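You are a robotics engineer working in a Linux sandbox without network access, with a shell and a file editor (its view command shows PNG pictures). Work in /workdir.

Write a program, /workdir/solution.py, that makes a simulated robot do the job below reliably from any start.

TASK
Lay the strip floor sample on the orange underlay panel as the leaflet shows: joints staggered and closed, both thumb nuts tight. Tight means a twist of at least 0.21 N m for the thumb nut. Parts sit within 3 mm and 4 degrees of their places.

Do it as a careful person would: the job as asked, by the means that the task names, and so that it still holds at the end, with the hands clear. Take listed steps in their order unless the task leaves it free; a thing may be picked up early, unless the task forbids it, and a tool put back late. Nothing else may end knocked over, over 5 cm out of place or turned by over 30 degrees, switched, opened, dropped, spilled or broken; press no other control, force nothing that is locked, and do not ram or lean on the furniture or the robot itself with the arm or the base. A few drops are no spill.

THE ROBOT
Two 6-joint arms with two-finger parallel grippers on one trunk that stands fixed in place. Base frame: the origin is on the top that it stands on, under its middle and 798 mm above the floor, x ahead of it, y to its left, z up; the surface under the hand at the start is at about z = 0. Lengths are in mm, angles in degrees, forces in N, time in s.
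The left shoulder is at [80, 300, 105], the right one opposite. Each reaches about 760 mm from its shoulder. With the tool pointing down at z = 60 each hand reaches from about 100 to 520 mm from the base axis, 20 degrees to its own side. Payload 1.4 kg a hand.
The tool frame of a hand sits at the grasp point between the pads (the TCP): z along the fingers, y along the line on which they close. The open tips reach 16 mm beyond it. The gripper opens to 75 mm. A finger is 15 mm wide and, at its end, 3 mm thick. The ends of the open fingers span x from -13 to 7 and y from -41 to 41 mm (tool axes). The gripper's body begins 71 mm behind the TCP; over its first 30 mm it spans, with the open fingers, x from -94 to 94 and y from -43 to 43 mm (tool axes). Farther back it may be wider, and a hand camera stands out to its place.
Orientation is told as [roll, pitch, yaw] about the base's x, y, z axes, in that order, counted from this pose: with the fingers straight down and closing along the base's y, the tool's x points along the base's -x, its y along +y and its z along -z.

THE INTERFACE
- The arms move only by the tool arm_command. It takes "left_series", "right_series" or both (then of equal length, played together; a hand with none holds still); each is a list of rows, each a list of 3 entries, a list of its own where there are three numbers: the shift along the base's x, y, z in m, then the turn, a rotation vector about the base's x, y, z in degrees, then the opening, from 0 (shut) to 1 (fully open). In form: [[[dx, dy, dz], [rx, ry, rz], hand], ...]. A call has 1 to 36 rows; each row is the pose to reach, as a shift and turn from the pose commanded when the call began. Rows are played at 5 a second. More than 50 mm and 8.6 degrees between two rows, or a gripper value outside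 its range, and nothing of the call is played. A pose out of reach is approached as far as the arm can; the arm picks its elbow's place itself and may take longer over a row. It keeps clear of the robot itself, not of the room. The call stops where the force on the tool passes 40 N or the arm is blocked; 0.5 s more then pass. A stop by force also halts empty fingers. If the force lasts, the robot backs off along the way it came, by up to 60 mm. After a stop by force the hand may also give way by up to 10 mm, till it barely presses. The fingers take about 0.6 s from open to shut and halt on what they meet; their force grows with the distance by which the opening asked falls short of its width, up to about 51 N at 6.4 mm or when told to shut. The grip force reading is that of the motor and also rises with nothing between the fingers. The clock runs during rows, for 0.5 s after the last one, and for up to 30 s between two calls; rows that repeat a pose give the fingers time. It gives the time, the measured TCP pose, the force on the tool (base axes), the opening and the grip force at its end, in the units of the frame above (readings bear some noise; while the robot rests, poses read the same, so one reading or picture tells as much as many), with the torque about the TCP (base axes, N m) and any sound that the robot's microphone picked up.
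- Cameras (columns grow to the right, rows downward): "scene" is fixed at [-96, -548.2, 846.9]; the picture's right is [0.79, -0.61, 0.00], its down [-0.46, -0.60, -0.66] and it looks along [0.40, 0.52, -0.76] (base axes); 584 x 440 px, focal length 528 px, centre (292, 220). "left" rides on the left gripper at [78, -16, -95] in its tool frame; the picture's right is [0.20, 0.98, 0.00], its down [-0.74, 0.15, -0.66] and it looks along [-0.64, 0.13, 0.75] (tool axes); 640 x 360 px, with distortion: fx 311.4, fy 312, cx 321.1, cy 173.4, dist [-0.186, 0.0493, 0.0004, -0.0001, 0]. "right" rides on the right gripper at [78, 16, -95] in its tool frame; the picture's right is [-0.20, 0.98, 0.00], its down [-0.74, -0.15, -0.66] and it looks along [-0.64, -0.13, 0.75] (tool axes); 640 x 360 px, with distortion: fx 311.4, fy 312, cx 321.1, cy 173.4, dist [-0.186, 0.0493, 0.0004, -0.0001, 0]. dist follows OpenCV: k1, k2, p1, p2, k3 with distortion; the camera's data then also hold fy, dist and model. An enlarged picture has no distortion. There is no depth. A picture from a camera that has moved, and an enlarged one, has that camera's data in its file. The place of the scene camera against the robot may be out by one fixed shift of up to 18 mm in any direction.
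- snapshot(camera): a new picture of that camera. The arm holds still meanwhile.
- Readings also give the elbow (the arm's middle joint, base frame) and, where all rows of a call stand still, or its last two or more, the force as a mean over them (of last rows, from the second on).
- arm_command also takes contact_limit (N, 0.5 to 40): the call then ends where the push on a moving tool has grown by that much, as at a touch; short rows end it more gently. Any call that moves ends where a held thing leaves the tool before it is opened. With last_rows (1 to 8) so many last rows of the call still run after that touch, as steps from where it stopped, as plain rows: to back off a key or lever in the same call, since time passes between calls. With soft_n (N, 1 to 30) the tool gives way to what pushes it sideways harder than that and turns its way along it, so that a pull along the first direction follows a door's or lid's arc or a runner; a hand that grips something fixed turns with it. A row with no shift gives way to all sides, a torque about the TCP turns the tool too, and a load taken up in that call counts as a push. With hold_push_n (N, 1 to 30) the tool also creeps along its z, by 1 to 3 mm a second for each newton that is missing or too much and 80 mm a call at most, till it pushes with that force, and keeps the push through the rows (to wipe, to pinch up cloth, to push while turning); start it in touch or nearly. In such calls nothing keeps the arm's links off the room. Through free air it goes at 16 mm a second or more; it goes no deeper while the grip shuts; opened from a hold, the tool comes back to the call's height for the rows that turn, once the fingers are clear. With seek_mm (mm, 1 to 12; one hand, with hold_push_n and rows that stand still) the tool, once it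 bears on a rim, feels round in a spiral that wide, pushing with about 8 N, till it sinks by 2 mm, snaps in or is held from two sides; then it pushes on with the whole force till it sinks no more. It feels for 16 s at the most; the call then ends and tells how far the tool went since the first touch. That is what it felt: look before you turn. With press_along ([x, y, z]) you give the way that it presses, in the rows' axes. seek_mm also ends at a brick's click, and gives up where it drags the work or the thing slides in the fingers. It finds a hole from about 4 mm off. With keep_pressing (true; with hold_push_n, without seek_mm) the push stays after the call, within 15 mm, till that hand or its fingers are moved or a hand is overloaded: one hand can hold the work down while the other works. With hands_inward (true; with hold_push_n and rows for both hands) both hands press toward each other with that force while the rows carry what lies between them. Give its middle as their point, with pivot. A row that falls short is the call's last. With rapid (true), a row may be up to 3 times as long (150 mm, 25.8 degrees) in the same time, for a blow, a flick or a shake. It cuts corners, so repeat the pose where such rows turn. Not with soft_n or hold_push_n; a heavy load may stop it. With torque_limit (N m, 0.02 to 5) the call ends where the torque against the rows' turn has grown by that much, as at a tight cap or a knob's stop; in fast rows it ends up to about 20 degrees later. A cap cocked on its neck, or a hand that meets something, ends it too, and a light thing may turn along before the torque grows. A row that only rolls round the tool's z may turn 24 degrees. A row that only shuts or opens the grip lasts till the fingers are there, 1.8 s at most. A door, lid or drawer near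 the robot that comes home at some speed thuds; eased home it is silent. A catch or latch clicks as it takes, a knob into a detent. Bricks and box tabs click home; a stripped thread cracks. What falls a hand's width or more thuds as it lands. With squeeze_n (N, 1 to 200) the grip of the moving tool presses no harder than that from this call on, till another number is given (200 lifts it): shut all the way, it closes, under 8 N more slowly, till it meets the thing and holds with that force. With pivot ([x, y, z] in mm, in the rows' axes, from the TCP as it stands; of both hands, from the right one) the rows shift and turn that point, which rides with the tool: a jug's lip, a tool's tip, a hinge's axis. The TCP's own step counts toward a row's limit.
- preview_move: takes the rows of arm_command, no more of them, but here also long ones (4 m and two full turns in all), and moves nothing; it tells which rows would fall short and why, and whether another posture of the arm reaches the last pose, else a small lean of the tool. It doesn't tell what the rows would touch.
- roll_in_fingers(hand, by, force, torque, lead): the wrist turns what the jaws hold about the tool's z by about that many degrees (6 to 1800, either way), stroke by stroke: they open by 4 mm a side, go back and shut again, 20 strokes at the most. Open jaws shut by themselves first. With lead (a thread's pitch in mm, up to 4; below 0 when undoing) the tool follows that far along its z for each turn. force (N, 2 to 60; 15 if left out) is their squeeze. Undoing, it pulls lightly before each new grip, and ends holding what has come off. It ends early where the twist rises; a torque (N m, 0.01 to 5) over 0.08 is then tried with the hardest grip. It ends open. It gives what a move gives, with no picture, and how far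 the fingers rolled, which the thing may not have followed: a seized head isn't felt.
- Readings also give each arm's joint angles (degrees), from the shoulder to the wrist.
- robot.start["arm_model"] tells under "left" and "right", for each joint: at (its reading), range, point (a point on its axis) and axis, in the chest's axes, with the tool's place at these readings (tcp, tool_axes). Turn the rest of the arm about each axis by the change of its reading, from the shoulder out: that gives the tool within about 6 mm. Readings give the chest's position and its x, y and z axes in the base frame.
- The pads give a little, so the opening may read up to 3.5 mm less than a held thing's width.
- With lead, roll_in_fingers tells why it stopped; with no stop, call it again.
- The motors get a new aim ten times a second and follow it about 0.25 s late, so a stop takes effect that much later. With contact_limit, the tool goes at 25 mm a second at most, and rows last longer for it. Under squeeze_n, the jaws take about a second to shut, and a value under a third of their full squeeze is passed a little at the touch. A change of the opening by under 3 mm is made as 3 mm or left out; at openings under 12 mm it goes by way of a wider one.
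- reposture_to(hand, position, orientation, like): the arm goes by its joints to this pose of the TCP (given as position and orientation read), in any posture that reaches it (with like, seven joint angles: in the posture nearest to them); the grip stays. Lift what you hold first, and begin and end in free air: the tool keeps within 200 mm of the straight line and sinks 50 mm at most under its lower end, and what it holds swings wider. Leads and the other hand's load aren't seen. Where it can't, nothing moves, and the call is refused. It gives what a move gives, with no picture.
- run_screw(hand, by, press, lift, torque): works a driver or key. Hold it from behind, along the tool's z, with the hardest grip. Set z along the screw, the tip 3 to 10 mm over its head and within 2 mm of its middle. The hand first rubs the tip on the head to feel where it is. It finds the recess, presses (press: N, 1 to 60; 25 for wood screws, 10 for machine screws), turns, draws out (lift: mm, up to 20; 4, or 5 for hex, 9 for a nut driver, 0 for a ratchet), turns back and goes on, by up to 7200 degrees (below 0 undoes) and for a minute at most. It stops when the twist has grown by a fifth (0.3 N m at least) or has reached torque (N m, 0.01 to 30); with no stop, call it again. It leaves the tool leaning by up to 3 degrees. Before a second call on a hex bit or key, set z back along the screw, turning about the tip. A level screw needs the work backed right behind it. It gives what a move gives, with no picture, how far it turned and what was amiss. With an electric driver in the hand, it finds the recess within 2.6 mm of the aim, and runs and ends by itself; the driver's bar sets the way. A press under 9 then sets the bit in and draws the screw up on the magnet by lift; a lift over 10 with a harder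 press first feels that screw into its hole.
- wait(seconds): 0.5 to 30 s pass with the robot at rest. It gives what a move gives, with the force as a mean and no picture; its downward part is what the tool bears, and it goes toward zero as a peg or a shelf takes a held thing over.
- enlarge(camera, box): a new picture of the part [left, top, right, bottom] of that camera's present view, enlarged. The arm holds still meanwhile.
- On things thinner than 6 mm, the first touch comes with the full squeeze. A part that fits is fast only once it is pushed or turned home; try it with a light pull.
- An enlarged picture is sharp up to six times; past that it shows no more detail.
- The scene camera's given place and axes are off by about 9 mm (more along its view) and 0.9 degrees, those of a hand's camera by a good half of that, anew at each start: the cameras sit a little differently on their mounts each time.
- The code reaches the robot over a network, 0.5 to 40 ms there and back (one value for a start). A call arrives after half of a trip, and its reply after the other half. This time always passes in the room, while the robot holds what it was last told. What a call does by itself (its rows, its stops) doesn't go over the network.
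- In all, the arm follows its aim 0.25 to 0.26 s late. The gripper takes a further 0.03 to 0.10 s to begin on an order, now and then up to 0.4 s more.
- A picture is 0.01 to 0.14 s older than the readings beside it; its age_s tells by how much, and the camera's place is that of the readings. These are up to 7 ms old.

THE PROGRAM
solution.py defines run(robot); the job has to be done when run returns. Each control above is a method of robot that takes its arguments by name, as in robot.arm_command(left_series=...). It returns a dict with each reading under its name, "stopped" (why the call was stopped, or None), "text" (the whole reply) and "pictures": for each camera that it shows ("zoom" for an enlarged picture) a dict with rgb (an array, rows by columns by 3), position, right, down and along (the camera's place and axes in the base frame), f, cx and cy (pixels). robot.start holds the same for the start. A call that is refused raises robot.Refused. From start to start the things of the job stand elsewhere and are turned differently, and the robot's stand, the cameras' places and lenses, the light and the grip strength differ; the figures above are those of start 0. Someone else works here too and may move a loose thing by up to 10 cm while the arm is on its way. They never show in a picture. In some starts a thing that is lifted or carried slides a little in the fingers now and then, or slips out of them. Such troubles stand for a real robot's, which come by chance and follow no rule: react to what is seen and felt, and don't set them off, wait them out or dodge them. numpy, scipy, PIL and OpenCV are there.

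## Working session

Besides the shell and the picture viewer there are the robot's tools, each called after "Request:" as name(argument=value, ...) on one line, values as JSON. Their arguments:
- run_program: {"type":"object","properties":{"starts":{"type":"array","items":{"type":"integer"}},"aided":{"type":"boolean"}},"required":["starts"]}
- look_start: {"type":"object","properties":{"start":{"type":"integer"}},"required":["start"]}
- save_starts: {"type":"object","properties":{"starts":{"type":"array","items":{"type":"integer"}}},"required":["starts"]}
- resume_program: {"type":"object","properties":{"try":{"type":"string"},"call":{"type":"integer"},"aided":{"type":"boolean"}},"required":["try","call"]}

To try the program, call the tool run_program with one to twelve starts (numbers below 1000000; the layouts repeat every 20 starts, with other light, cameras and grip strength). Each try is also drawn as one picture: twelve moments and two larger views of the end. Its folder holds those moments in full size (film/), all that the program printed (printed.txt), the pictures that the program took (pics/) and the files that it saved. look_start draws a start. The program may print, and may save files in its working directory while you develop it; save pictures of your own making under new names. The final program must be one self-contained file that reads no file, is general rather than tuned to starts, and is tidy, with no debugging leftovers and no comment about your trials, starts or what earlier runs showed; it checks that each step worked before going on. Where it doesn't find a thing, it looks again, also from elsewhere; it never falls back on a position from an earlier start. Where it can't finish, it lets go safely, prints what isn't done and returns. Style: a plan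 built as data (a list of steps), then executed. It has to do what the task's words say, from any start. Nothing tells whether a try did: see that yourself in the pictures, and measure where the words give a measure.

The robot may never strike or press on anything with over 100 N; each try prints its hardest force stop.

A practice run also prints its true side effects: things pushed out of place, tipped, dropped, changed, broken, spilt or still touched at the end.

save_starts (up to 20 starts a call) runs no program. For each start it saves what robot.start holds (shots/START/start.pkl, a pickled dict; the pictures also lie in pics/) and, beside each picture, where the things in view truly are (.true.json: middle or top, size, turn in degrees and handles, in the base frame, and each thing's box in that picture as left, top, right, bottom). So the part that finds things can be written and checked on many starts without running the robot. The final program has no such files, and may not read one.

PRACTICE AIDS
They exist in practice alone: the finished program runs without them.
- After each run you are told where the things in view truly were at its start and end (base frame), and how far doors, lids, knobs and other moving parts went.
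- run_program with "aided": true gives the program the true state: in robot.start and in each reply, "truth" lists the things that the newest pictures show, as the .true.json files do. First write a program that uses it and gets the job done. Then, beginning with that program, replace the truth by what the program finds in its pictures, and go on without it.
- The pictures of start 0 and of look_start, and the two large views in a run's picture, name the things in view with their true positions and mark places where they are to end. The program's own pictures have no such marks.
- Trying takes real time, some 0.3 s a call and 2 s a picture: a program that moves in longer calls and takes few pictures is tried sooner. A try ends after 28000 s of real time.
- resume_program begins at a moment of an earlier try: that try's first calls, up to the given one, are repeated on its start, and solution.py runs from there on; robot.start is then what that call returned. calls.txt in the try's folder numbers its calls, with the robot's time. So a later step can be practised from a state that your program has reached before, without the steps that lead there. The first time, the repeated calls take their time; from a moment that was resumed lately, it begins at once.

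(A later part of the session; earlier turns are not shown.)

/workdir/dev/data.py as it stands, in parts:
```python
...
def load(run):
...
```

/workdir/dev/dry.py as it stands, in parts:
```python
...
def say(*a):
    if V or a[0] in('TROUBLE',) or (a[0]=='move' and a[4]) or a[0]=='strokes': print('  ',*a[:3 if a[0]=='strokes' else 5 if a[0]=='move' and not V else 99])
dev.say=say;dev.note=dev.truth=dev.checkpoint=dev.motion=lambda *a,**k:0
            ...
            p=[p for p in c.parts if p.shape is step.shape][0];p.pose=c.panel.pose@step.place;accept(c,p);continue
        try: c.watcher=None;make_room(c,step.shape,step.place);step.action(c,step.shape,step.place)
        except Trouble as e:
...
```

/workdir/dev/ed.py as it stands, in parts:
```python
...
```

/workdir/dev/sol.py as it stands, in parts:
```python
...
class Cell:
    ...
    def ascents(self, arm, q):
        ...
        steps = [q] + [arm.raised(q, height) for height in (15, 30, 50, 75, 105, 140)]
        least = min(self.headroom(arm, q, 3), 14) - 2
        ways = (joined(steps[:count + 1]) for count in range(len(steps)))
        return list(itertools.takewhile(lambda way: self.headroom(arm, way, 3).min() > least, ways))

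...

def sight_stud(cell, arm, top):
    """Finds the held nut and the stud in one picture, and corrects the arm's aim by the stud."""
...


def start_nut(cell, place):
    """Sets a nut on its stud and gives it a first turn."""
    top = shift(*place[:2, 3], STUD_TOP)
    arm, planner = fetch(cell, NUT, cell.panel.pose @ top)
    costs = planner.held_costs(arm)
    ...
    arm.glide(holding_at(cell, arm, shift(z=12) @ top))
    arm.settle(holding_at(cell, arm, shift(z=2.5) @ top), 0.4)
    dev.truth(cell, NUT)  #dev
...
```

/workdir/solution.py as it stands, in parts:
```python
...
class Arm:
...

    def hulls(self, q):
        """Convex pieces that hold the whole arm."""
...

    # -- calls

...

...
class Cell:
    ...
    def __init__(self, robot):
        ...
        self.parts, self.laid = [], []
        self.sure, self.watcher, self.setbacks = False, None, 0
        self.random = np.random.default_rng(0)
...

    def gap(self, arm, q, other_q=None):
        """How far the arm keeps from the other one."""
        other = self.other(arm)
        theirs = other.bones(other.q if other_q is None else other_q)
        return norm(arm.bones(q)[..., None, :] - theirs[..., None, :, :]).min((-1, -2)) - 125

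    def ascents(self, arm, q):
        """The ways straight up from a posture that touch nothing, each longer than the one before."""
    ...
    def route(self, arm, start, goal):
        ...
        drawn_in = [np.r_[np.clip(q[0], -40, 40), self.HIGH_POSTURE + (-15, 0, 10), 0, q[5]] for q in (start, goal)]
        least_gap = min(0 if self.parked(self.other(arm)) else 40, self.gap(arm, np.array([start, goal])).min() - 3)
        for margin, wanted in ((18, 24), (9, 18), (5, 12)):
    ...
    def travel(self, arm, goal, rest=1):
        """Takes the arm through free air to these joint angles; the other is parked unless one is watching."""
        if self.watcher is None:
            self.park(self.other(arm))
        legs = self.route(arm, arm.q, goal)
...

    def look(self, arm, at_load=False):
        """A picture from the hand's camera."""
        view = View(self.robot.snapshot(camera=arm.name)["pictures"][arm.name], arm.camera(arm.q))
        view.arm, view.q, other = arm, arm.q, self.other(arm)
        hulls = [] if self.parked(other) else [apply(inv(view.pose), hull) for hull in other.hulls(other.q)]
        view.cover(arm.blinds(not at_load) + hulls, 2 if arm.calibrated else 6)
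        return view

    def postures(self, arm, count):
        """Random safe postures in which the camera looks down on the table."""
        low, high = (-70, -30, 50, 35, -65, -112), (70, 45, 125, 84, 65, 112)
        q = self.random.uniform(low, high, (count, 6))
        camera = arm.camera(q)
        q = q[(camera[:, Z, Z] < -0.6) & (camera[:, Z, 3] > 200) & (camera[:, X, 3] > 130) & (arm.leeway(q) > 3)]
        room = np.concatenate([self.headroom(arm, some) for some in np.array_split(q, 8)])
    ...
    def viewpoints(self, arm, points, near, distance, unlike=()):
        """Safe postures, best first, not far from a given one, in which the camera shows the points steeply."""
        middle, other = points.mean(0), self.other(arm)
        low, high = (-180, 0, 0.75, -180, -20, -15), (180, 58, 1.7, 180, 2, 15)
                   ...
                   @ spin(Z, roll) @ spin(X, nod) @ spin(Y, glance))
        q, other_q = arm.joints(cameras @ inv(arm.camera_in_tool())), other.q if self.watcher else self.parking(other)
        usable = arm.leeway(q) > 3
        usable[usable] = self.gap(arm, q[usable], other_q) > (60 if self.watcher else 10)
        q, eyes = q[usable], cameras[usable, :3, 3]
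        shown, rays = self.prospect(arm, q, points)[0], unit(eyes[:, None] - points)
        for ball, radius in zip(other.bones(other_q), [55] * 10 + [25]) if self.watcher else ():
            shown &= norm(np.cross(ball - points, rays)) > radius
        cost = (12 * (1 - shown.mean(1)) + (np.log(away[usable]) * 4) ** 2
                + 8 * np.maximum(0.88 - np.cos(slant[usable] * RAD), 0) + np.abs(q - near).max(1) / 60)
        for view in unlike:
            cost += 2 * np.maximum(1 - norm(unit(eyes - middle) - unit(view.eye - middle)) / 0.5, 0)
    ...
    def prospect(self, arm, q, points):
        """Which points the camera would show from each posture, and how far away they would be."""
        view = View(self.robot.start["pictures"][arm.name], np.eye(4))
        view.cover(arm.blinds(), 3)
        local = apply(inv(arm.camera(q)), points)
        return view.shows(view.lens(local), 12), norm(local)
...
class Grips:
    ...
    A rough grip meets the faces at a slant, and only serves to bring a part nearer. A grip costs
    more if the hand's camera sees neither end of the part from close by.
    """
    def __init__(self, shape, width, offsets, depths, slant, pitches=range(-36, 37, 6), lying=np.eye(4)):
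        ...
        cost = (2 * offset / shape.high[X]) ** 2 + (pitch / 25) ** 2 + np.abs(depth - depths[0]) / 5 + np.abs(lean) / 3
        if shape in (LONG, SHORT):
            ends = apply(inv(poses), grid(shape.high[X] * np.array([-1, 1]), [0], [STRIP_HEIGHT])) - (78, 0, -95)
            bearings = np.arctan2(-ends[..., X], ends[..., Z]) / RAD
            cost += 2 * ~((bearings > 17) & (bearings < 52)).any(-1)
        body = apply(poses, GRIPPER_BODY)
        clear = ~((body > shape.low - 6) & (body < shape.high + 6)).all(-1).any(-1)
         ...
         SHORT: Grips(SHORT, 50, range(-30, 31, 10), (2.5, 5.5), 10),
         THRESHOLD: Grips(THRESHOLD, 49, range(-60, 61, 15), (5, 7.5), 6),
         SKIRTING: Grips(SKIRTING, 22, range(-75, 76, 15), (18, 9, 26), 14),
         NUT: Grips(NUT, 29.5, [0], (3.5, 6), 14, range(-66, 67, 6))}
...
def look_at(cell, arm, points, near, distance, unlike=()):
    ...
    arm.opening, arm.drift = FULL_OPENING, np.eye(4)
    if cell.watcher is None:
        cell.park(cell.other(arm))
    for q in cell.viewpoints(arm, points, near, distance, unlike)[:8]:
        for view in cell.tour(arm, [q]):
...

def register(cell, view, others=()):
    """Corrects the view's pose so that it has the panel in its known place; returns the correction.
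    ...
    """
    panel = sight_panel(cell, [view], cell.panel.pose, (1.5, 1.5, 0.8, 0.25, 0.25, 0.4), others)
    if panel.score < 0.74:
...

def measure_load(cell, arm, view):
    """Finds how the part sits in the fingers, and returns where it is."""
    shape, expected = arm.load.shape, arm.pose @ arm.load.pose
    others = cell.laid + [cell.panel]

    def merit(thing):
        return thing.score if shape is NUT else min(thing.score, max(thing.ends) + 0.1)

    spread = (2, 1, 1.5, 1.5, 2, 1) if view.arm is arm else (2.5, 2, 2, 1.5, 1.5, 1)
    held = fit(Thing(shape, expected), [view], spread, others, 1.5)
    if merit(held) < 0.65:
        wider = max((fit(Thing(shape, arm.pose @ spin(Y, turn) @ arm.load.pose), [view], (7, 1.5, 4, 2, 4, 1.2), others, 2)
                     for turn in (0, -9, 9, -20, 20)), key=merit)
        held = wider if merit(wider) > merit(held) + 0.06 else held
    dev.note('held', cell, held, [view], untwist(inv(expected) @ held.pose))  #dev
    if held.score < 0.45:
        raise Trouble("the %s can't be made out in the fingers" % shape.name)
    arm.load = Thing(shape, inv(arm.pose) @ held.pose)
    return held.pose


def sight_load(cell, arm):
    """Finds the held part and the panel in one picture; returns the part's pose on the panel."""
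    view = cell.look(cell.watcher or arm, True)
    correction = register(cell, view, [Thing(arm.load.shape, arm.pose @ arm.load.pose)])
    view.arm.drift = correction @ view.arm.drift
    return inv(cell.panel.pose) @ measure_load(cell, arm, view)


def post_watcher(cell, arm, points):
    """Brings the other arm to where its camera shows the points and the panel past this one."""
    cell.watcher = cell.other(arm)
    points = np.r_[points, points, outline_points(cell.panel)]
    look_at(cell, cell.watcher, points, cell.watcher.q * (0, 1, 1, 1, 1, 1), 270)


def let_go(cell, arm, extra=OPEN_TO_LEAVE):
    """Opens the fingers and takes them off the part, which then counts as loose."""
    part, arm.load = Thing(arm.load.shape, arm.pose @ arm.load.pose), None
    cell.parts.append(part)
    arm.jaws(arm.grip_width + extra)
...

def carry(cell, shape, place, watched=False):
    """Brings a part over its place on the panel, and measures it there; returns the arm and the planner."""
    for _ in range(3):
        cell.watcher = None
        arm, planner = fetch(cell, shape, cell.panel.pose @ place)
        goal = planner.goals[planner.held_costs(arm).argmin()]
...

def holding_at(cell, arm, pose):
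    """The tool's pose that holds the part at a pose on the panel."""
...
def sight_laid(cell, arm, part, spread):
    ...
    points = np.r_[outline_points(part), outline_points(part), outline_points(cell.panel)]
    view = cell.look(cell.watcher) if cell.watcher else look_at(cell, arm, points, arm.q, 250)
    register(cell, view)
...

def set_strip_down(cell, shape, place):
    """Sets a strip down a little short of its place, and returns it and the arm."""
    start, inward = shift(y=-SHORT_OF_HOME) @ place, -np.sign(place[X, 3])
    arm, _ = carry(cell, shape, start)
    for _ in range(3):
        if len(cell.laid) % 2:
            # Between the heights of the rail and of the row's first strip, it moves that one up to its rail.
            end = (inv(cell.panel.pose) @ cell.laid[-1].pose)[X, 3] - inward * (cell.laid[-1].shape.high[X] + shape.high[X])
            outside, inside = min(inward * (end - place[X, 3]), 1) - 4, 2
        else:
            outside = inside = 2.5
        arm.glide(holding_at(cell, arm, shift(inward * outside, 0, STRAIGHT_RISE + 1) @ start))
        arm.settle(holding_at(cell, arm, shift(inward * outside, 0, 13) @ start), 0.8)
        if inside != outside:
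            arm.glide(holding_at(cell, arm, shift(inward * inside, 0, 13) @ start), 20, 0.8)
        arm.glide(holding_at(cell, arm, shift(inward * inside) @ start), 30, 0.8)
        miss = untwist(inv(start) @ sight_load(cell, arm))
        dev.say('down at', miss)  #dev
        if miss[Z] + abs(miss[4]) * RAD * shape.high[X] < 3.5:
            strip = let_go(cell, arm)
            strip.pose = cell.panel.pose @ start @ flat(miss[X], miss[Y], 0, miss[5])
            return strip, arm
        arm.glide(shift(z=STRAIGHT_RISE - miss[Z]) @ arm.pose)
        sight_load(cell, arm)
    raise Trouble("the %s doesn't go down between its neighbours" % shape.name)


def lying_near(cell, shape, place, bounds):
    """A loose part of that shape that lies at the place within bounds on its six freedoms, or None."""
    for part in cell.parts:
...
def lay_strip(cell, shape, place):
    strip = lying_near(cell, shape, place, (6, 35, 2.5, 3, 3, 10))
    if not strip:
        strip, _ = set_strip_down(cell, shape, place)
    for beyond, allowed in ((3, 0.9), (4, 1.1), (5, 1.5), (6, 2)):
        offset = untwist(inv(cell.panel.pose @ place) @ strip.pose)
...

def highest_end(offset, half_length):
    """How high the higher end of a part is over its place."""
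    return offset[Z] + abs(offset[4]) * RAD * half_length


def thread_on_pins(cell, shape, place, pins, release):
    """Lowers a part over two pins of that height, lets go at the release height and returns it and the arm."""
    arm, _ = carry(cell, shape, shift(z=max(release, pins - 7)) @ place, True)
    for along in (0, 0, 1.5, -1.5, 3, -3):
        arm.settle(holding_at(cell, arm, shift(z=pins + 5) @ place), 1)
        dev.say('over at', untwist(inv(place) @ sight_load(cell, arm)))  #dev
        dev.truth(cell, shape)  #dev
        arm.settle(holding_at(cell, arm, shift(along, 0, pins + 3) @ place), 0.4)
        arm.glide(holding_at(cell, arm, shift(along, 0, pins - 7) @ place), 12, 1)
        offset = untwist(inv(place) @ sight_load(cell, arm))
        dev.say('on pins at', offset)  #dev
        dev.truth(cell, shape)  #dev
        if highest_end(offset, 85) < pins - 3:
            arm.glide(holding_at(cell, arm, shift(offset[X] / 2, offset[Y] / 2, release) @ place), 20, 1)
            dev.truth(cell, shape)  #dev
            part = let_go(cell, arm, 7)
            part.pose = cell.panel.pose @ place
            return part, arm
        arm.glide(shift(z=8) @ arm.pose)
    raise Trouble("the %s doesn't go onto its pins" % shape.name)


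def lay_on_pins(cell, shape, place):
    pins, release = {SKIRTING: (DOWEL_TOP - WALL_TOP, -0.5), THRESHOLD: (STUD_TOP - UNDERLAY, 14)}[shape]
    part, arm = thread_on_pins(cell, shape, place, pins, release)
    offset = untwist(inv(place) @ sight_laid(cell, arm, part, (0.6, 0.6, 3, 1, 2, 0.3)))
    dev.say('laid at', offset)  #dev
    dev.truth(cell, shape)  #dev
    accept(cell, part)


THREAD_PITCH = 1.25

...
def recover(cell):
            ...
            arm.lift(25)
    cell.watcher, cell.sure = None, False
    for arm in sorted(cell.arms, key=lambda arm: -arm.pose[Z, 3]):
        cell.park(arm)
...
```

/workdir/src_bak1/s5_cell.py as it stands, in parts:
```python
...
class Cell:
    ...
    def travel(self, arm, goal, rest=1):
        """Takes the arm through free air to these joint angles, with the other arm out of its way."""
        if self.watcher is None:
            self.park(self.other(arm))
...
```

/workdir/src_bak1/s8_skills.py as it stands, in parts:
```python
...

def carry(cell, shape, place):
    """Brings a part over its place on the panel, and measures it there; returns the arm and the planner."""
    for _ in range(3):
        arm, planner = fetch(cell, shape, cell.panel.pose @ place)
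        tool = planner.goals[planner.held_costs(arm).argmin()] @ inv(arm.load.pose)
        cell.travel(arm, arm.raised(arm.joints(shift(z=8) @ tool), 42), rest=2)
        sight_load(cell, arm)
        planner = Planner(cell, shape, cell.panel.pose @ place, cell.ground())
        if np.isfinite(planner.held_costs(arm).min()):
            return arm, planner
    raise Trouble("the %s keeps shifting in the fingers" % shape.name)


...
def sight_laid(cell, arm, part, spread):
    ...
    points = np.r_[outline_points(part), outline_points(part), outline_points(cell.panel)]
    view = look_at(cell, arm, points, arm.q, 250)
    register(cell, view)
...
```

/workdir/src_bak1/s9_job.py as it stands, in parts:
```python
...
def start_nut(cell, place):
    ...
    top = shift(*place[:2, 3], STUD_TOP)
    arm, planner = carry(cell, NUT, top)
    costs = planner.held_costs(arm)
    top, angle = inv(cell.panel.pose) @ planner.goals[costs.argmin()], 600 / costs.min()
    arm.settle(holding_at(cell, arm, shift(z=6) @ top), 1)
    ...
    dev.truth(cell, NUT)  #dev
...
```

```bash
cd /workdir && dev/lg 125 | head -70; ls runs/018_start125 | head -50
```

```text
RESUME 601 1061.2 1061.2
CHECKPOINT call 601 threshold bar t 1061.2
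STEP threshold bar
move threshold bar right 11.2 True [-0.05 0. 21.64 0. -6. 0. ]
[1] inspect threshold bar s0.79 e[0.67 0.65] n347 [-0.68 0.65 -1.27 1.01 0.32 0.16] t 1069.2
move threshold bar right 11.2 True [-0.05 0. 21.64 0. -6. 0. ]
[2] last threshold bar s0.82 e[0.33 0.75] n94 [0.09 -0.07 0.39 0.06 -0.02 0.15] t 1073.0
 glide right [-0.95 0.15 -1.93 -0.01 0.17 0.25] [0.8, -0.6, 0.6]
 glide right [-0.15 -0.13 0.17 0.05 -0.03 0.05] [0.1, 0.3, 0.2]
width 48.1 57.6
 glide right [-0.08 -0.8 6.27 -0.48 -0.62 -0.05] [0.0, -0.9, -1.0]
[3] held threshold bar s0.90 e[0.33 0.7 ] n79 [-0.31 -0.41 0.35 0.71 -0.25 -0.14] t 1085.3
 glide right [0.53 -0.4 0.49 -0.23 -0.22 -0.15] [-0.5, -0.6, -0.9]
 glide right [1.34 -0.2 1.88 -0.06 -0.28 0.06] [-1.3, 0.2, 0.1]
move threshold bar right 1.4 False [0.05 -0. 21.64 9.42 -0. 179.75]
[4] inspect threshold bar s0.82 e[0.85 0.75] n293 [0.85 -0.08 -0. -0.08 0.05 -0.11] t 1099.7
move threshold bar right 1.4 False [0.05 -0. 21.64 9.42 -0. 179.75]
[5] last threshold bar s0.79 e[0.75 0.33] n94 [-0.02 0.13 -0.5 0.24 -0.04 0.12] t 1103.4
 glide right [-0.74 -0.21 -1.69 -0.03 0.48 0.28] [0.2, -0.4, 0.4]
 glide right [-0.41 -0.32 0.16 -0.13 -0.02 0.12] [0.4, -0.1, 0.5]
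width 48.4 58.2
 glide right [1.55 -0.47 3.25 -0.34 -0.58 0.17] [-0.3, 0.6, -1.5]
[6] panel panel s0.89 e[0.88 0.73] n88 [-0.15 1.1 0.1 0.04 0.15 -0.18] t 1120.7
[7] held threshold bar s0.66 e[0.81 0.33] n121 [0.24 -2.37 -2.79 -1.06 0.03 -0.21] t 1120.7
 glide right [0.21 0.83 1.57 0.3 -0.38 -0.01] [-0.3, 0.1, -2.0]
 settle right [0.85 -0.37 1.11 -0.1 -0.07 0.12]
 settle right [-0.45 0.11 -0.51 0.02 0.03 -0.07]
[8] panel panel s0.90 e[0.9 0.56] n67 [-0.16 0.33 0.42 -0.03 0.08 0.01] t 1128.8
[9] held threshold bar s0.66 e[0.8 0.33] n89 [-0.57 -1.52 -1.21 0.09 0.31 -0. ] t 1128.8
over at [-0.46 -1.06 32.1 0.12 0.29 0.06]
TRUE threshold bar [-1.6 -98.1 67. ] 0.0 1 panel [374.0, -88.0] -92.0
 glide right [0.45 0.57 1.58 0.09 -0.29 0. ] [0.8, 0.2, -0.8]
 settle right [0.38 -0.06 0.47 0.19 -0.19 0.02]
 settle right [-0.12 -0.05 0.91 -0.09 0.02 -0.07]
 glide right [-0.67 0.48 -3.22 -0.09 0.21 0.15] [-0.4, 1.1, 1.4]
[10] panel panel s0.92 e[0.91 0.33] n59 [-0.15 -0.28 0.09 0.01 0.14 0. ] t 1140.0
[11] held threshold bar s0.68 e[0.77 0.33] n76 [-0.06 0.49 -0.79 0.12 0.34 0.36] t 1140.0
on pins at [0.36 1.27 23.22 0.33 0.43 0.21]
TRUE threshold bar [-0.6 -96.1 59. ] 0.0 1 panel [374.0, -88.0] -92.0
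 glide right [-0.37 0.29 -8.98 -0.71 0.55 -0.2 ] [-0.3, -1.4, 5.1]
TRUE threshold bar [-0.6 -96.1 59. ] 0.0 1 panel [374.0, -88.0] -92.0
 glide right [-0.51 0.61 1.65 0.29 -0.21 0.09] [0.0, 0.7, 0.5]
[12] panel panel s0.84 e[0.91 0.33] n68 [-0.1 0.05 0.12 -0.03 0.08 0.03] t 1145.8
[13] laid threshold bar s0.35 e[0.28 0.2 ] n81 [0.57 0.11 0.67 0.65 0.39 -0.2 ] t 1145.8
TROUBLE threshold bar the threshold bar doesn't lie as it should
[14] refind panel s0.71 e[0.8 0.68] n860 [0.12 -0.25 0. -0.04 0.04 -0.1 ] t 1195.4
move threshold bar right 71.2 True [-3.15 0. 24.96 0. -24. 0. ]
[15] inspect threshold bar s0.47 e[0.59 0.39] n426 [-0.7 1.76 1.38 0.33 0.49 -0.3 ] t 1215.2
TROUBLE threshold bar the threshold bar isn't where it was
[16] refind panel s0.74 e[0.74 0.73] n938 [-0.6 0.15 0.53 -0.03 0.07 0.14] t 1257.3
[17] refind panel s0.70 e[0.74 0.7 ] n1069 [0.37 -0.25 0.84 0.06 0. -0.06] t 1286.7
[18] refind panel s0.70 e[0.74 0.71] n1055 [-0.02 0. 0.8 0.04 0.02 0. ] t 1307.7
[19] refind panel s0.70 e[0.74 0.71] n1056 [-0. -0. 0.8 0.04 0.02 0. ] t 1327.6
[20] refind panel s0.70 e[0.74 0.7 ] n1056 [0.01 -0. 0.79 0.04 0.02 0. ] t 1327.6
TROUBLE threshold bar no threshold bar is to be found
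[21] refind panel s0.67 e[0.8 0.66] n1096 [0.09 -1.18 1.46 -0. 0.21 -0.08] t 1374.4
[22] refind panel s0.65 e[0.7 0.7] n935 [-0.18 0.67 1.12 -0.03 0.16 0.04] t 1403.5
[23] refind panel s0.65 e[0.7 0.7] n942 [0.01 0. 1.17 -0.01 0.14 0. ] t 1428.7
[24] refind panel s0.62 e[0.73 0.62] n838 [0.33 0.14 1.1 -0.12 0.23 -0.02] t 1460.1
[25] refind panel s0.61 e[0.76 0.57] n822 [-0.03 0.02 1.38 -0.27 0.39 -0.05] t 1460.1
TROUBLE threshold bar no threshold bar is to be found
[26] refind panel s0.64 e[0.69 0.74] n916 [-0.38 0.1 0.5 0.04 0.33 -0.09] t 1511.8
[27] refind panel s0.64 e[0.7 0.73] n932 [0.09 0.02 0.65 0.01 0.27 -0.01] t 1535.2
[28] refind panel s0.65 e[0.72 0.76] n933 [0.15 -0.06 0.58 0.05 0.34 0. ] t 1564.8
[29] refind panel s0.68 e[0.76 0.74] n949 [-0.18 -0.1 1.46 -0.07 0.13 0.1 ] t 1593.4
[30] refind panel s0.69 e[0.76 0.74] n956 [-0.02 0.01 1.44 -0.07 0.13 0.01] t 1593.4
TROUBLE threshold bar no threshold bar is to be found
[31] refind panel s0.74 e[0.87 0.69] n927 [-0.32 1.15 1.03 0.06 0.1 0.13] t 1637.9
[32] refind panel s0.76 e[0.87 0.68] n1031 [0.45 -0.34 -0.25 0.08 0.07 0.01] t 1666.6
[33] refind panel s0.75 e[0.86 0.77] n1011 [-0.22 -0.25 0.44 -0.04 0.04 -0.05] t 1689.8
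calls.txt
ck_0601.pkl
film
film.png
log.txt
mot.pkl
n001_inspect.jpg
n002_last.jpg
n003_held.jpg
n004_inspect.jpg
n005_last.jpg
n006_panel.jpg
n007_held.jpg
n008_panel.jpg
n009_held.jpg
n010_panel.jpg
n011_held.jpg
n012_panel.jpg
n013_laid.jpg
n014_refind.jpg
n015_inspect.jpg
n016_refind.jpg
n017_refind.jpg
n018_refind.jpg
n019_refind.jpg
n020_refind.jpg
n021_refind.jpg
n022_refind.jpg
n023_refind.jpg
n024_refind.jpg
n025_refind.jpg
n026_refind.jpg
n027_refind.jpg
n028_refind.jpg
n029_refind.jpg
n030_refind.jpg
n031_refind.jpg
n032_refind.jpg
n033_refind.jpg
n034_refind.jpg
n035_refind.jpg
n036_refind.jpg
n037_inspect.jpg
n038_refind.jpg
pics
printed.txt
solution.py
```

```bash
cd /workdir/runs/018_start125 && python3 ../../dev/mont.py 2 0.8 n006_panel.jpg n009_held.jpg n011_held.jpg n013_laid.jpg
```

```text
(no output)
```

View /tmp/m.png

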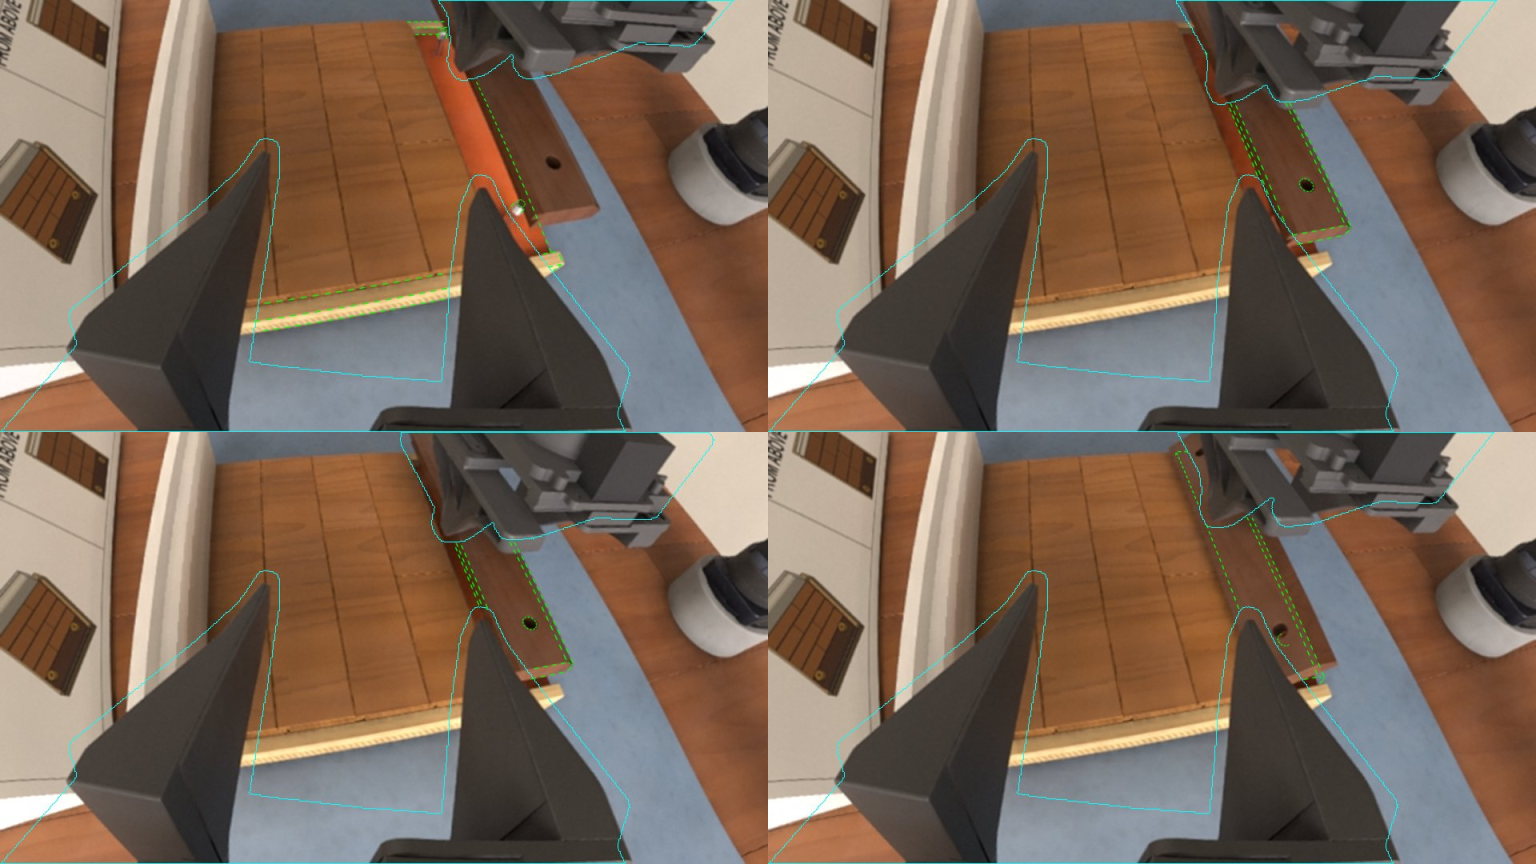

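```bash
cd /workdir/dev && export OMP_NUM_THREADS=1 OPENBLAS_NUM_THREADS=1 && python3 - <<'E'
from ed import *
sub(C,"self.sure, self.watcher, self.setbacks = False, None, 0","self.sure, self.setbacks = False, 0")
span(C,'    def gap(self','    def ascents(','''    def gap(self, arm, q, other_q=None):
        """How far the arm keeps from the other one."""
        other = self.other(arm)
        theirs = other.bones(other.q if other_q is None else other_q)
        return norm(arm.bones(q)[..., None, :] - theirs[..., None, :, :]).min((-1, -2)) - 125

''')
sub(C,"least_gap = min(0 if self.parked(self.other(arm)) else 40, ","least_gap = min(0, ")
sub(C,'''joint angles; the other is parked unless one is watching."""
        if self.watcher is None:
            self.park(self.other(arm))''','''joint angles, with the other arm out of its way."""
        self.park(self.other(arm))''')
span(C,'    def look(self','    def postures(','''    def look(self, arm, at_load=False):
        """A picture from the hand's camera."""
        view = View(self.robot.snapshot(camera=arm.name)["pictures"][arm.name], arm.camera(arm.q))
        view.arm, view.q = arm, arm.q
        view.cover(arm.blinds(not at_load), 2 if arm.calibrated else 6)
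        return view

    def blank_view(self, arm):
        """A view that only serves to tell what the hand's camera would show."""
        view = View(self.robot.start["pictures"][arm.name], np.eye(4))
        view.cover(arm.blinds(), 3)
        return view

''')
sub(C,'''        view = View(self.robot.start["pictures"][arm.name], np.eye(4))
        view.cover(arm.blinds(), 3)
        local = apply(inv(arm.camera(q)), points)''','''        view, local = self.blank_view(arm), apply(inv(arm.camera(q)), points)''')
sub(C,"middle, other = points.mean(0), self.other(arm)","middle = points.mean(0)")
span(C,"        q, other_q = arm.joints(cameras","        for view in unlike:",'''        q = arm.joints(cameras @ inv(arm.camera_in_tool()))
        usable = arm.leeway(q) > 3
        usable[usable] = self.gap(arm, q[usable], self.parking(self.other(arm))) > 10
        q, eyes = q[usable], cameras[usable, :3, 3]
        cost = (12 * (1 - self.prospect(arm, q, points)[0].mean(1)) + (np.log(away[usable]) * 4) ** 2
                + 8 * np.maximum(0.88 - np.cos(slant[usable] * RAD), 0) + np.abs(q - near).max(1) / 60)
''')
span(A,'    def hulls(self','    # -- calls','')
sub(SK,'''    if cell.watcher is None:
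        cell.park(cell.other(arm))
''','''    cell.park(cell.other(arm))
''')
span(SK,'def measure_load(','def let_go(','''def measure_load(cell, arm, view):
    """Finds how the part sits in the fingers, and returns where it is."""
    shape, expected = arm.load.shape, arm.pose @ arm.load.pose
    others = cell.laid + [cell.panel]

    def merit(thing):
        return thing.score if shape is NUT else min(thing.score, max(thing.ends) + 0.1)

    held = fit(Thing(shape, expected), [view], (1.5, 0.8, 1, 1, 1.2, 0.7), others, 1.5)
    if merit(held) < 0.65:
        wider = max((fit(Thing(shape, arm.pose @ spin(Y, turn) @ arm.load.pose), [view], (7, 1.2, 4, 2, 4, 1), others, 2)
                     for turn in (0, -9, 9, -20, 20)), key=merit)
        held = wider if merit(wider) > merit(held) + 0.06 else held
    dev.note('held', cell, held, [view], untwist(inv(expected) @ held.pose))  #dev
    if held.score < 0.45:
        raise Trouble("the %s can't be made out in the fingers" % shape.name)
    arm.load = Thing(shape, inv(arm.pose) @ held.pose)
    return held.pose


def sighting_posture(cell, arm, goal):
    """A posture that holds the part near its goal, and in which the camera tells best where the panel is."""
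    shifts = grid(range(-50, 51, 25), range(-50, 51, 25), (24, 40, 60))
    q = arm.joints(shift(*shifts.T) @ goal @ inv(arm.load.pose))
    q = np.r_[q, [arm.raised(arm.joints(goal @ inv(arm.load.pose)), 40)]]
    distances = np.r_[norm(shifts), 100]
    usable = arm.leeway(q) > 2
    usable[usable] = cell.headroom(arm, q[usable], 9) > 12
    ends = apply(inv(cell.panel.pose) @ goal, grid(arm.load.shape.high[X] * np.array([-0.7, 0.7]), [0], [0]))
    levers = np.array([np.r_[axis, np.cross(end, axis) * RAD] for end in ends for axis in np.eye(3)[:2]])
    view, best = cell.blank_view(arm), (np.inf, q[-1])
    for posture, distance in zip(q[usable], distances[usable]):
        view.pose = arm.camera(posture)
        slope = Probe(cell.panel, [view], cell.laid + cell.parts).slope
        doubt = np.linalg.inv(slope.T @ slope * 0.15 + np.diag(REGISTER_SPREAD ** -2))
        cost = np.sqrt(np.trace(levers @ doubt @ levers.T) / 2) + distance / 250 + 2 * (len(slope) < 30)
        best = min(best, (cost, posture), key=lambda option: option[0])
    dev.say('sighting', round(best[0], 2), between(goal @ inv(arm.load.pose), arm.tool(best[1])))  #dev
    return best[1]


def sight_load(cell, arm, goal):
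    """Holds the part near its goal, and finds it and the panel in one picture."""
    cell.travel(arm, sighting_posture(cell, arm, goal), rest=2)
    view = cell.look(arm, True)
    arm.drift = register(cell, view, [Thing(arm.load.shape, arm.pose @ arm.load.pose)]) @ arm.drift
    measure_load(cell, arm, view)


def held_off(cell, arm, place):
    """How far the held part is from a place on the panel, after a look at how it sits in the fingers."""
    return untwist(inv(cell.panel.pose @ place) @ measure_load(cell, arm, cell.look(arm, True)))


''')
sub(SK,"def register(cell,","REGISTER_SPREAD = np.array([1.5, 1.5, 0.8, 0.25, 0.25, 0.4])\n\n\ndef register(cell,")
sub(SK,"cell.panel.pose, (1.5, 1.5, 0.8, 0.25, 0.25, 0.4), others)","cell.panel.pose, REGISTER_SPREAD, others)")
span(SK,'def carry(','def holding_at(','''def carry(cell, shape, place):
    """Brings a part near its place on the panel, and measures it there; returns the arm and the planner."""
    for _ in range(3):
        arm, planner = fetch(cell, shape, cell.panel.pose @ place)
        sight_load(cell, arm, planner.goals[planner.held_costs(arm).argmin()])
        planner = Planner(cell, shape, cell.panel.pose @ place)
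        if np.isfinite(planner.held_costs(arm).min()):
            return arm, planner
    raise Trouble("the %s keeps shifting in the fingers" % shape.name)


''')
sub(SK,"view = cell.look(cell.watcher) if cell.watcher else look_at(cell, arm, points, arm.q, 250)","view = look_at(cell, arm, points, arm.q, 250)")
sub(J,"    cell.watcher, cell.sure = None, False\n","    cell.sure = False\n")
sub(J,"            cell.watcher = None\n","")
sub(GR,'''        if shape in (LONG, SHORT):
            ends = apply(inv(poses), grid(shape.high[X] * np.array([-1, 1]), [0], [STRIP_HEIGHT])) - (78, 0, -95)
            bearings = np.arctan2(-ends[..., X], ends[..., Z]) / RAD
            cost += 2 * ~((bearings > 17) & (bearings < 52)).any(-1)
''','''        if shape is not NUT:
            mark = STUD_X + 4 if shape is THRESHOLD else shape.high[X]
            marks = apply(inv(poses), grid((-mark, mark), [0], [min(shape.high[Z], 25)])) - (78, 0, -95)
            bearings = np.arctan2(-marks[..., X], marks[..., Z]) / RAD
            cost += (2 + shape.high[X] / 100) * ~((bearings > 16) & (bearings < 52)).any(-1)
''')
sub(GR,"more if the hand's camera sees neither end of the part from close by.","more if the hand's camera sees no end or hole of the part from close by.")
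sub(GR,"Grips(THRESHOLD, 49, range(-60, 61, 15),","Grips(THRESHOLD, 49, (-65, -50, -25, 0, 25, 50, 65),")
sub(GR,"Grips(SKIRTING, 22, range(-75, 76, 15), (18, 9, 26), 14)","Grips(SKIRTING, 22, range(-75, 76, 25), (14, 7, 24), 14)")
span(J,'def set_strip_down(','def lying_near(','''def set_strip_down(cell, shape, place):
    """Sets a strip down a little short of its place, and returns it."""
    start, inward = shift(y=-SHORT_OF_HOME) @ place, -np.sign(place[X, 3])
    arm, _ = carry(cell, shape, start)
    for _ in range(3):
        if len(cell.laid) % 2:
            # Between the heights of the rail and of the row's first strip, it moves that one up to its rail.
            first = cell.laid[-1]
            end = (inv(cell.panel.pose) @ first.pose)[X, 3] - inward * (first.shape.high[X] + shape.high[X])
            outside, inside = min(inward * (end - place[X, 3]), 1) - 4, 2
        else:
            outside = inside = 2.5
        cell.travel(arm, arm.joints(holding_at(cell, arm, shift(inward * outside, 0, STRAIGHT_RISE + 4) @ start)))
        arm.settle(holding_at(cell, arm, shift(inward * outside, 0, 13) @ start), 0.8)
        if inside != outside:
            arm.glide(holding_at(cell, arm, shift(inward * inside, 0, 13) @ start), 20, 0.8)
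        arm.glide(holding_at(cell, arm, shift(inward * inside, 0, -1) @ start), 30, 0.8)
        miss = held_off(cell, arm, start)
        dev.say('down at', miss)  #dev
        if highest_end(miss, shape.high[X]) < 4:
            strip = let_go(cell, arm)
            strip.pose = cell.panel.pose @ start @ flat(miss[X], miss[Y], 0, miss[5])
            return strip
        arm.glide(shift(z=STRAIGHT_RISE - miss[Z]) @ arm.pose)
        sight_load(cell, arm, cell.panel.pose @ start)
    raise Trouble("the %s doesn't go down between its neighbours" % shape.name)


''')
sub(J,'''    strip = lying_near(cell, shape, place, (6, 35, 2.5, 3, 3, 10))
    if not strip:
        strip, _ = set_strip_down(cell, shape, place)
''','''    strip = lying_near(cell, shape, place, (6, 35, 2.5, 3, 3, 10)) or set_strip_down(cell, shape, place)
''')
span(J,'def highest_end(','THREAD_PITCH =','''def thread_on_pins(cell, shape, place, pins, release):
    """Lowers a part over two pins of that height, lets go at the release height and returns it and the arm."""
    arm, _ = carry(cell, shape, shift(z=max(release, pins - 9)) @ place)
    for along, across in ((0, 0), (0, 0), (2, 0), (-2, 0), (0, 1.7), (0, -1.7), (4, 0), (-4, 0), (7, 0), (-7, 0)):
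        cell.travel(arm, arm.joints(holding_at(cell, arm, shift(along, across, pins + 10) @ place)))
        arm.settle(holding_at(cell, arm, shift(along, across, pins + 3.5) @ place), 0.4)
        dev.truth(cell, shape)  #dev
        arm.glide(holding_at(cell, arm, shift(along, across, pins - 10) @ place), 12, 1)
        offset = held_off(cell, arm, place)
        dev.say('on pins at', offset)  #dev
        dev.truth(cell, shape)  #dev
        if highest_end(offset, 85) < pins - 4.5:
            arm.glide(holding_at(cell, arm, shift(offset[X], offset[Y], release) @ place), 20, 1)
            dev.truth(cell, shape)  #dev
            part = let_go(cell, arm, 7)
            part.pose = cell.panel.pose @ place
            return part, arm
        arm.glide(shift(z=14) @ arm.pose)
        sight_load(cell, arm, cell.panel.pose @ shift(z=pins - 9) @ place)
    raise Trouble("the %s doesn't go onto its pins" % shape.name)


def lay_on_pins(cell, shape, place):
    pins, release = {SKIRTING: (DOWEL_TOP - WALL_TOP, -1), THRESHOLD: (STUD_TOP - UNDERLAY, 14)}[shape]
    part, arm = thread_on_pins(cell, shape, place, pins, release)
    offset = untwist(inv(place) @ sight_laid(cell, arm, part, (0.6, 0.6, 3, 1, 2, 0.3)))
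    dev.say('laid at', offset)  #dev
    dev.truth(cell, shape)  #dev
    accept(cell, part)


''')
sub(J,"def set_strip_down(",'''def highest_end(offset, half_length):
    """How high the higher end of a part is over its place."""
    return offset[Z] + abs(offset[4]) * RAD * half_length


def set_strip_down(''')
s=open('dry.py').read().replace("c.watcher=None;","").replace("or a[0]=='strokes'","or a[0] in ('strokes','sighting') and '-q' not in sys.argv")
open('dry.py','w').write(s)
E
cd .. && python3 build.py && grep -n watcher solution.py; cd dev && (python3 dry.py 5 > /tmp/d1.txt 2>&1 & python3 dry.py 12 > /tmp/d2.txt 2>&1; wait; cat /tmp/d1.txt /tmp/d2.txt | uniq)
```

```text
layout 5
   sighting 0.87 [-25.01  24.99  24.    -0.     0.    -0.  ]
   sighting 0.63 [-25.01  -0.    40.    -0.     0.    -0.  ]
   sighting 0.69 [-0.01 -0.01 24.   -0.    0.   -0.  ]
   sighting 0.62 [ -0.01 -25.    24.    -0.     0.    -0.  ]
   sighting 0.69 [-0.01 25.02 24.    0.    0.    0.  ]
   sighting 0.58 [ -0.01 -25.    24.    -0.     0.    -0.  ]
   move short strip right 13.4 True
   sighting 0.78 [-0.01 25.02 40.    0.    0.    0.  ]
   sighting 1.12 [49.99 50.02 60.    0.    0.    0.  ]
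   sighting 1.11 [ 49.99 -50.    24.    -0.     0.    -0.  ]
   sighting 1.26 [ 49.99 -50.    24.    -0.     0.    -0.  ]
   strokes right 225.0
   calls 394 pics 90 t 1149 cpu 24
layout 12
   sighting 0.95 [ -0.01 -24.99  24.     0.     0.     0.  ]
   sighting 0.59 [-0.02 25.01 24.    0.    0.    0.  ]
   sighting 0.58 [-0.02 -0.01 24.   -0.    0.    0.  ]
   sighting 0.65 [-0.02 25.01 24.    0.    0.    0.  ]
   sighting 0.81 [-0.02 25.01 40.    0.    0.    0.  ]
   move short strip right 12.6 True
   sighting 0.62 [-0.02 25.01 24.    0.    0.    0.  ]
   move short strip right 17.3 True
   sighting 0.91 [-50.02 -25.01  39.99  -0.     0.    -0.  ]
   sighting 0.91 [-25.02  50.01  40.     0.     0.     0.  ]
   FAIL row 4, right strip no free way for the left arm
   move skirting left 12.2 True
   sighting 1.09 [49.98 50.01 24.    0.    0.    0.  ]
   move threshold bar right 15.0 True
   sighting 0.92 [-50.01  50.    24.     0.     0.     0.  ]
   strokes right 105.0
   FAIL right thumb nut no free way for the left arm
   calls 397 pics 92 t 1025 cpu 28
```

```bash
cd /workdir/dev && export OMP_NUM_THREADS=1 OPENBLAS_NUM_THREADS=1 && python3 - <<'E'
from ed import *
span(SK,'def sighting_posture(','def held_off(','''def sighting_posture(cell, arm, goal, mark):
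    """A posture that holds the part near its goal, and in which the camera tells best where the mark is."""
    shifts, tool = grid(range(-50, 51, 25), range(-50, 51, 25), (14, 25, 40, 60)), goal @ inv(arm.load.pose)
    q = np.r_[arm.joints(shift(*shifts.T) @ tool), [arm.raised(arm.joints(tool), 40)]]
    usable = arm.leeway(q) > 2
    usable[usable] = cell.headroom(arm, q[usable], 9) > 12
    ends = apply(inv(mark.pose) @ goal, grid(arm.load.shape.high[X] * np.array([-0.7, 0.7]), [0], [0]))
    levers = np.array([np.r_[axis, np.cross(end, axis) * RAD] for end in ends for axis in np.eye(3)[:2]])
    view, best = cell.blank_view(arm), (np.inf, q[-1])
    for posture, distance in zip(q[usable], np.r_[norm(shifts), 100][usable]):
        view.pose = arm.camera(posture)
        slope = Probe(mark, [view], cell.laid + cell.parts).slope
        doubt = np.linalg.inv(slope.T @ slope * 0.15 + np.diag(AIM_SPREAD ** -2))
        cost = np.sqrt(np.trace(levers @ doubt @ levers.T) / 2) + distance / 250 + 2 * (len(slope) < 24)
        best = min(best, (cost, posture), key=lambda option: option[0])
    dev.say('sighting', round(best[0], 2), between(tool, arm.tool(best[1]))[:3].round())  #dev
    return best[1]


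def sight_load(cell, arm, goal):
    """Holds the part near its goal, and finds it in one picture with the panel or, for a nut, with the stud."""
    mark = Thing(STUD, goal) if arm.load.shape is NUT else cell.panel
    cell.travel(arm, sighting_posture(cell, arm, goal, mark), rest=2)
    view, held = cell.look(arm, True), Thing(arm.load.shape, arm.pose @ arm.load.pose)
    if mark is cell.panel:
        arm.drift = register(cell, view, [held]) @ arm.drift
    else:
        fit(mark, [view], (2.2, 2.2, 0.4, 0.1, 0.1, 0.1), [held])
        dev.note('stud', cell, mark, [view], untwist(inv(goal) @ mark.pose))  #dev
        if mark.score < 0.45:
            raise Trouble("the stud isn't where it was")
        arm.drift = shift(*(goal - mark.pose)[:3, 3]) @ arm.drift
    view.pose = arm.camera(arm.q)
    measure_load(cell, arm, view)


''')
sub(SK,"REGISTER_SPREAD","AIM_SPREAD",0)
span(J,'def sight_stud(','def start_nut(','')
span(J,"    arm, planner = fetch(cell, NUT","    arm.settle(holding_at(cell, arm, shift(z=2.5)",'''    arm, planner = carry(cell, NUT, top)
    costs = planner.held_costs(arm)
    top, angle = inv(cell.panel.pose) @ planner.goals[costs.argmin()], 600 / costs.min()
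    dev.truth(cell, NUT)  #dev
    cell.travel(arm, arm.joints(holding_at(cell, arm, shift(z=11) @ top)))
''')
sub(J,"0, STRAIGHT_RISE + 4) @ start","0, STRAIGHT_RISE + 2) @ start")
E
cd .. && python3 build.py && cd dev && (python3 dry.py 5 -s9 > /tmp/d1.txt 2>&1 & python3 dry.py 12 -r > /tmp/d2.txt 2>&1; wait; cat /tmp/d1.txt /tmp/d2.txt | uniq)
```

```text
layout 5
   sighting 1.26 [ 50. -50.  14.]
   sighting 0.79 [-25.  25.  14.]
   strokes right 225.0
   sighting 1.26 [25.  0. 25.]
   strokes right 225.0
   calls 183 pics 28 t 666 cpu 5
layout 12
   sighting 0.95 [ 25. -25.  25.]
   sighting 0.59 [-0. 25. 25.]
   sighting 0.58 [-0. -0. 25.]
   sighting 0.65 [-0. 25. 25.]
   sighting 0.81 [-0. 25. 40.]
   move short strip right 12.6 True
   sighting 0.62 [-0. 25. 25.]
   move short strip right 17.3 True
   sighting 0.91 [-50. -25.  40.]
   sighting 0.91 [-25.  50.  40.]
      q [ -19.   43.   55.   75.  -12. -108.] [501.  97.  90.] room3 22.0 gap 448.0 [(90, 22, 22), (105, 37, 37), (120, 52, 52), (140, 70, 70), (165, 92, 93), (195, 119, 120), (230, 148, 150)]
      q [ -23.   57.   35.   81.  -11. -112.] [525.  53.  72.] room3 4.0 gap 439.0 [(72, -6, -6)]
   FAIL row 4, right strip no free way for the left arm
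   move skirting left 12.2 True
   sighting 0.94 [25. 50. 14.]
   move threshold bar right 15.0 True
   sighting 0.89 [-50.  50.  14.]
   sighting 1.21 [-0. 25. 25.]
   strokes right 105.0
   sighting 1.06 [-0. 25. 40.]
   strokes left 105.0
   calls 543 pics 104 t 1344 cpu 30
```

```bash
cd /workdir/dev && export OMP_NUM_THREADS=1 OPENBLAS_NUM_THREADS=1 && python3 - <<'E'
from ed import *
sub(C,"least = min(self.headroom(arm, q, 3), 14) - 2","least = min(self.headroom(arm, q, 4), 12) - 3")
sub(C,"self.headroom(arm, way, 3).min() > least","self.headroom(arm, way, 1).min() > least")
E
cd .. && python3 build.py && cd dev && (python3 dry.py 12 -s7 -r -q > /tmp/d2.txt 2>&1; wait; cat /tmp/d2.txt | uniq)
```

```text
layout 12
   move skirting left 12.2 True
   move threshold bar right 15.0 True
   calls 386 pics 56 t 969 cpu 11
```

Request:
resume_program(try="015_start125", call=601, aided=true)

```text
start 125: the program ran to its end; ended at 1612 s after 213 calls; force stops 0; side effects: none; picture: runs/019_start125/film.png
truly, at the start (base frame, mm): underlay panel middle [330.0, -132.0, 36.0], turned -89.0 degrees; long floor strip middle [161.0, 72.0, 18.0], turned 156.0 degrees; short floor strip middle [179.0, -340.0, 18.0], turned 118.0 degrees; short floor strip middle [299.0, -343.0, 18.0], turned -88.0 degrees; long floor strip middle [292.0, 104.0, 18.0], turned -90.0 degrees; long floor strip middle [374.0, 105.0, 18.0], turned -89.0 degrees; short floor strip middle [381.0, -342.0, 18.0], turned -88.0 degrees; short floor strip middle [462.0, -341.0, 18.0], turned -89.0 degrees; long floor strip middle [521.0, 214.0, 17.0], turned -4.0 degrees; skirting board middle [310.0, 217.0, 34.0], turned 1.0 degrees; threshold bar middle [342.0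, -526.0, 17.0], turned -71.0 degrees; thumb nut middle [524.0, 152.0, 12.0], turned 2.0 degrees; thumb nut middle [496.0, -500.0, 16.0], turned 95.0 degrees; blue work board middle [331.0, -132.0, 5.0], turned -89.0 degrees; strip floor leaflet middle [674.0, -157.0, 133.0], turned -84.0 degrees
truly, at the end (base frame, mm): underlay panel middle [374.0, -87.0, 36.0], turned -92.0 degrees; long floor strip middle [408.0, -136.0, 41.0], turned -92.0 degrees; short floor strip middle [362.0, -158.0, 41.0], turned -92.0 degrees; long floor strip middle [456.0, -43.0, 41.0], turned -92.0 degrees; long floor strip middle [366.0, -39.0, 41.0], turned -92.0 degrees; short floor strip middle [322.0, -12.0, 41.0], turned -92.0 degrees; short floor strip middle [412.0, -16.0, 41.0], turned -92.0 degrees; long floor strip middle [318.0, -132.0, 41.0], turned -92.0 degrees; skirting board middle [485.0, -92.0, 75.0], turned -92.0 degrees; threshold bar middle [274.0, -83.0, 41.0], turned -92.0 degrees; thumb nut middle [270.0, -174.0, 57.0], turned 0.0 degrees
cpu 9.0
```

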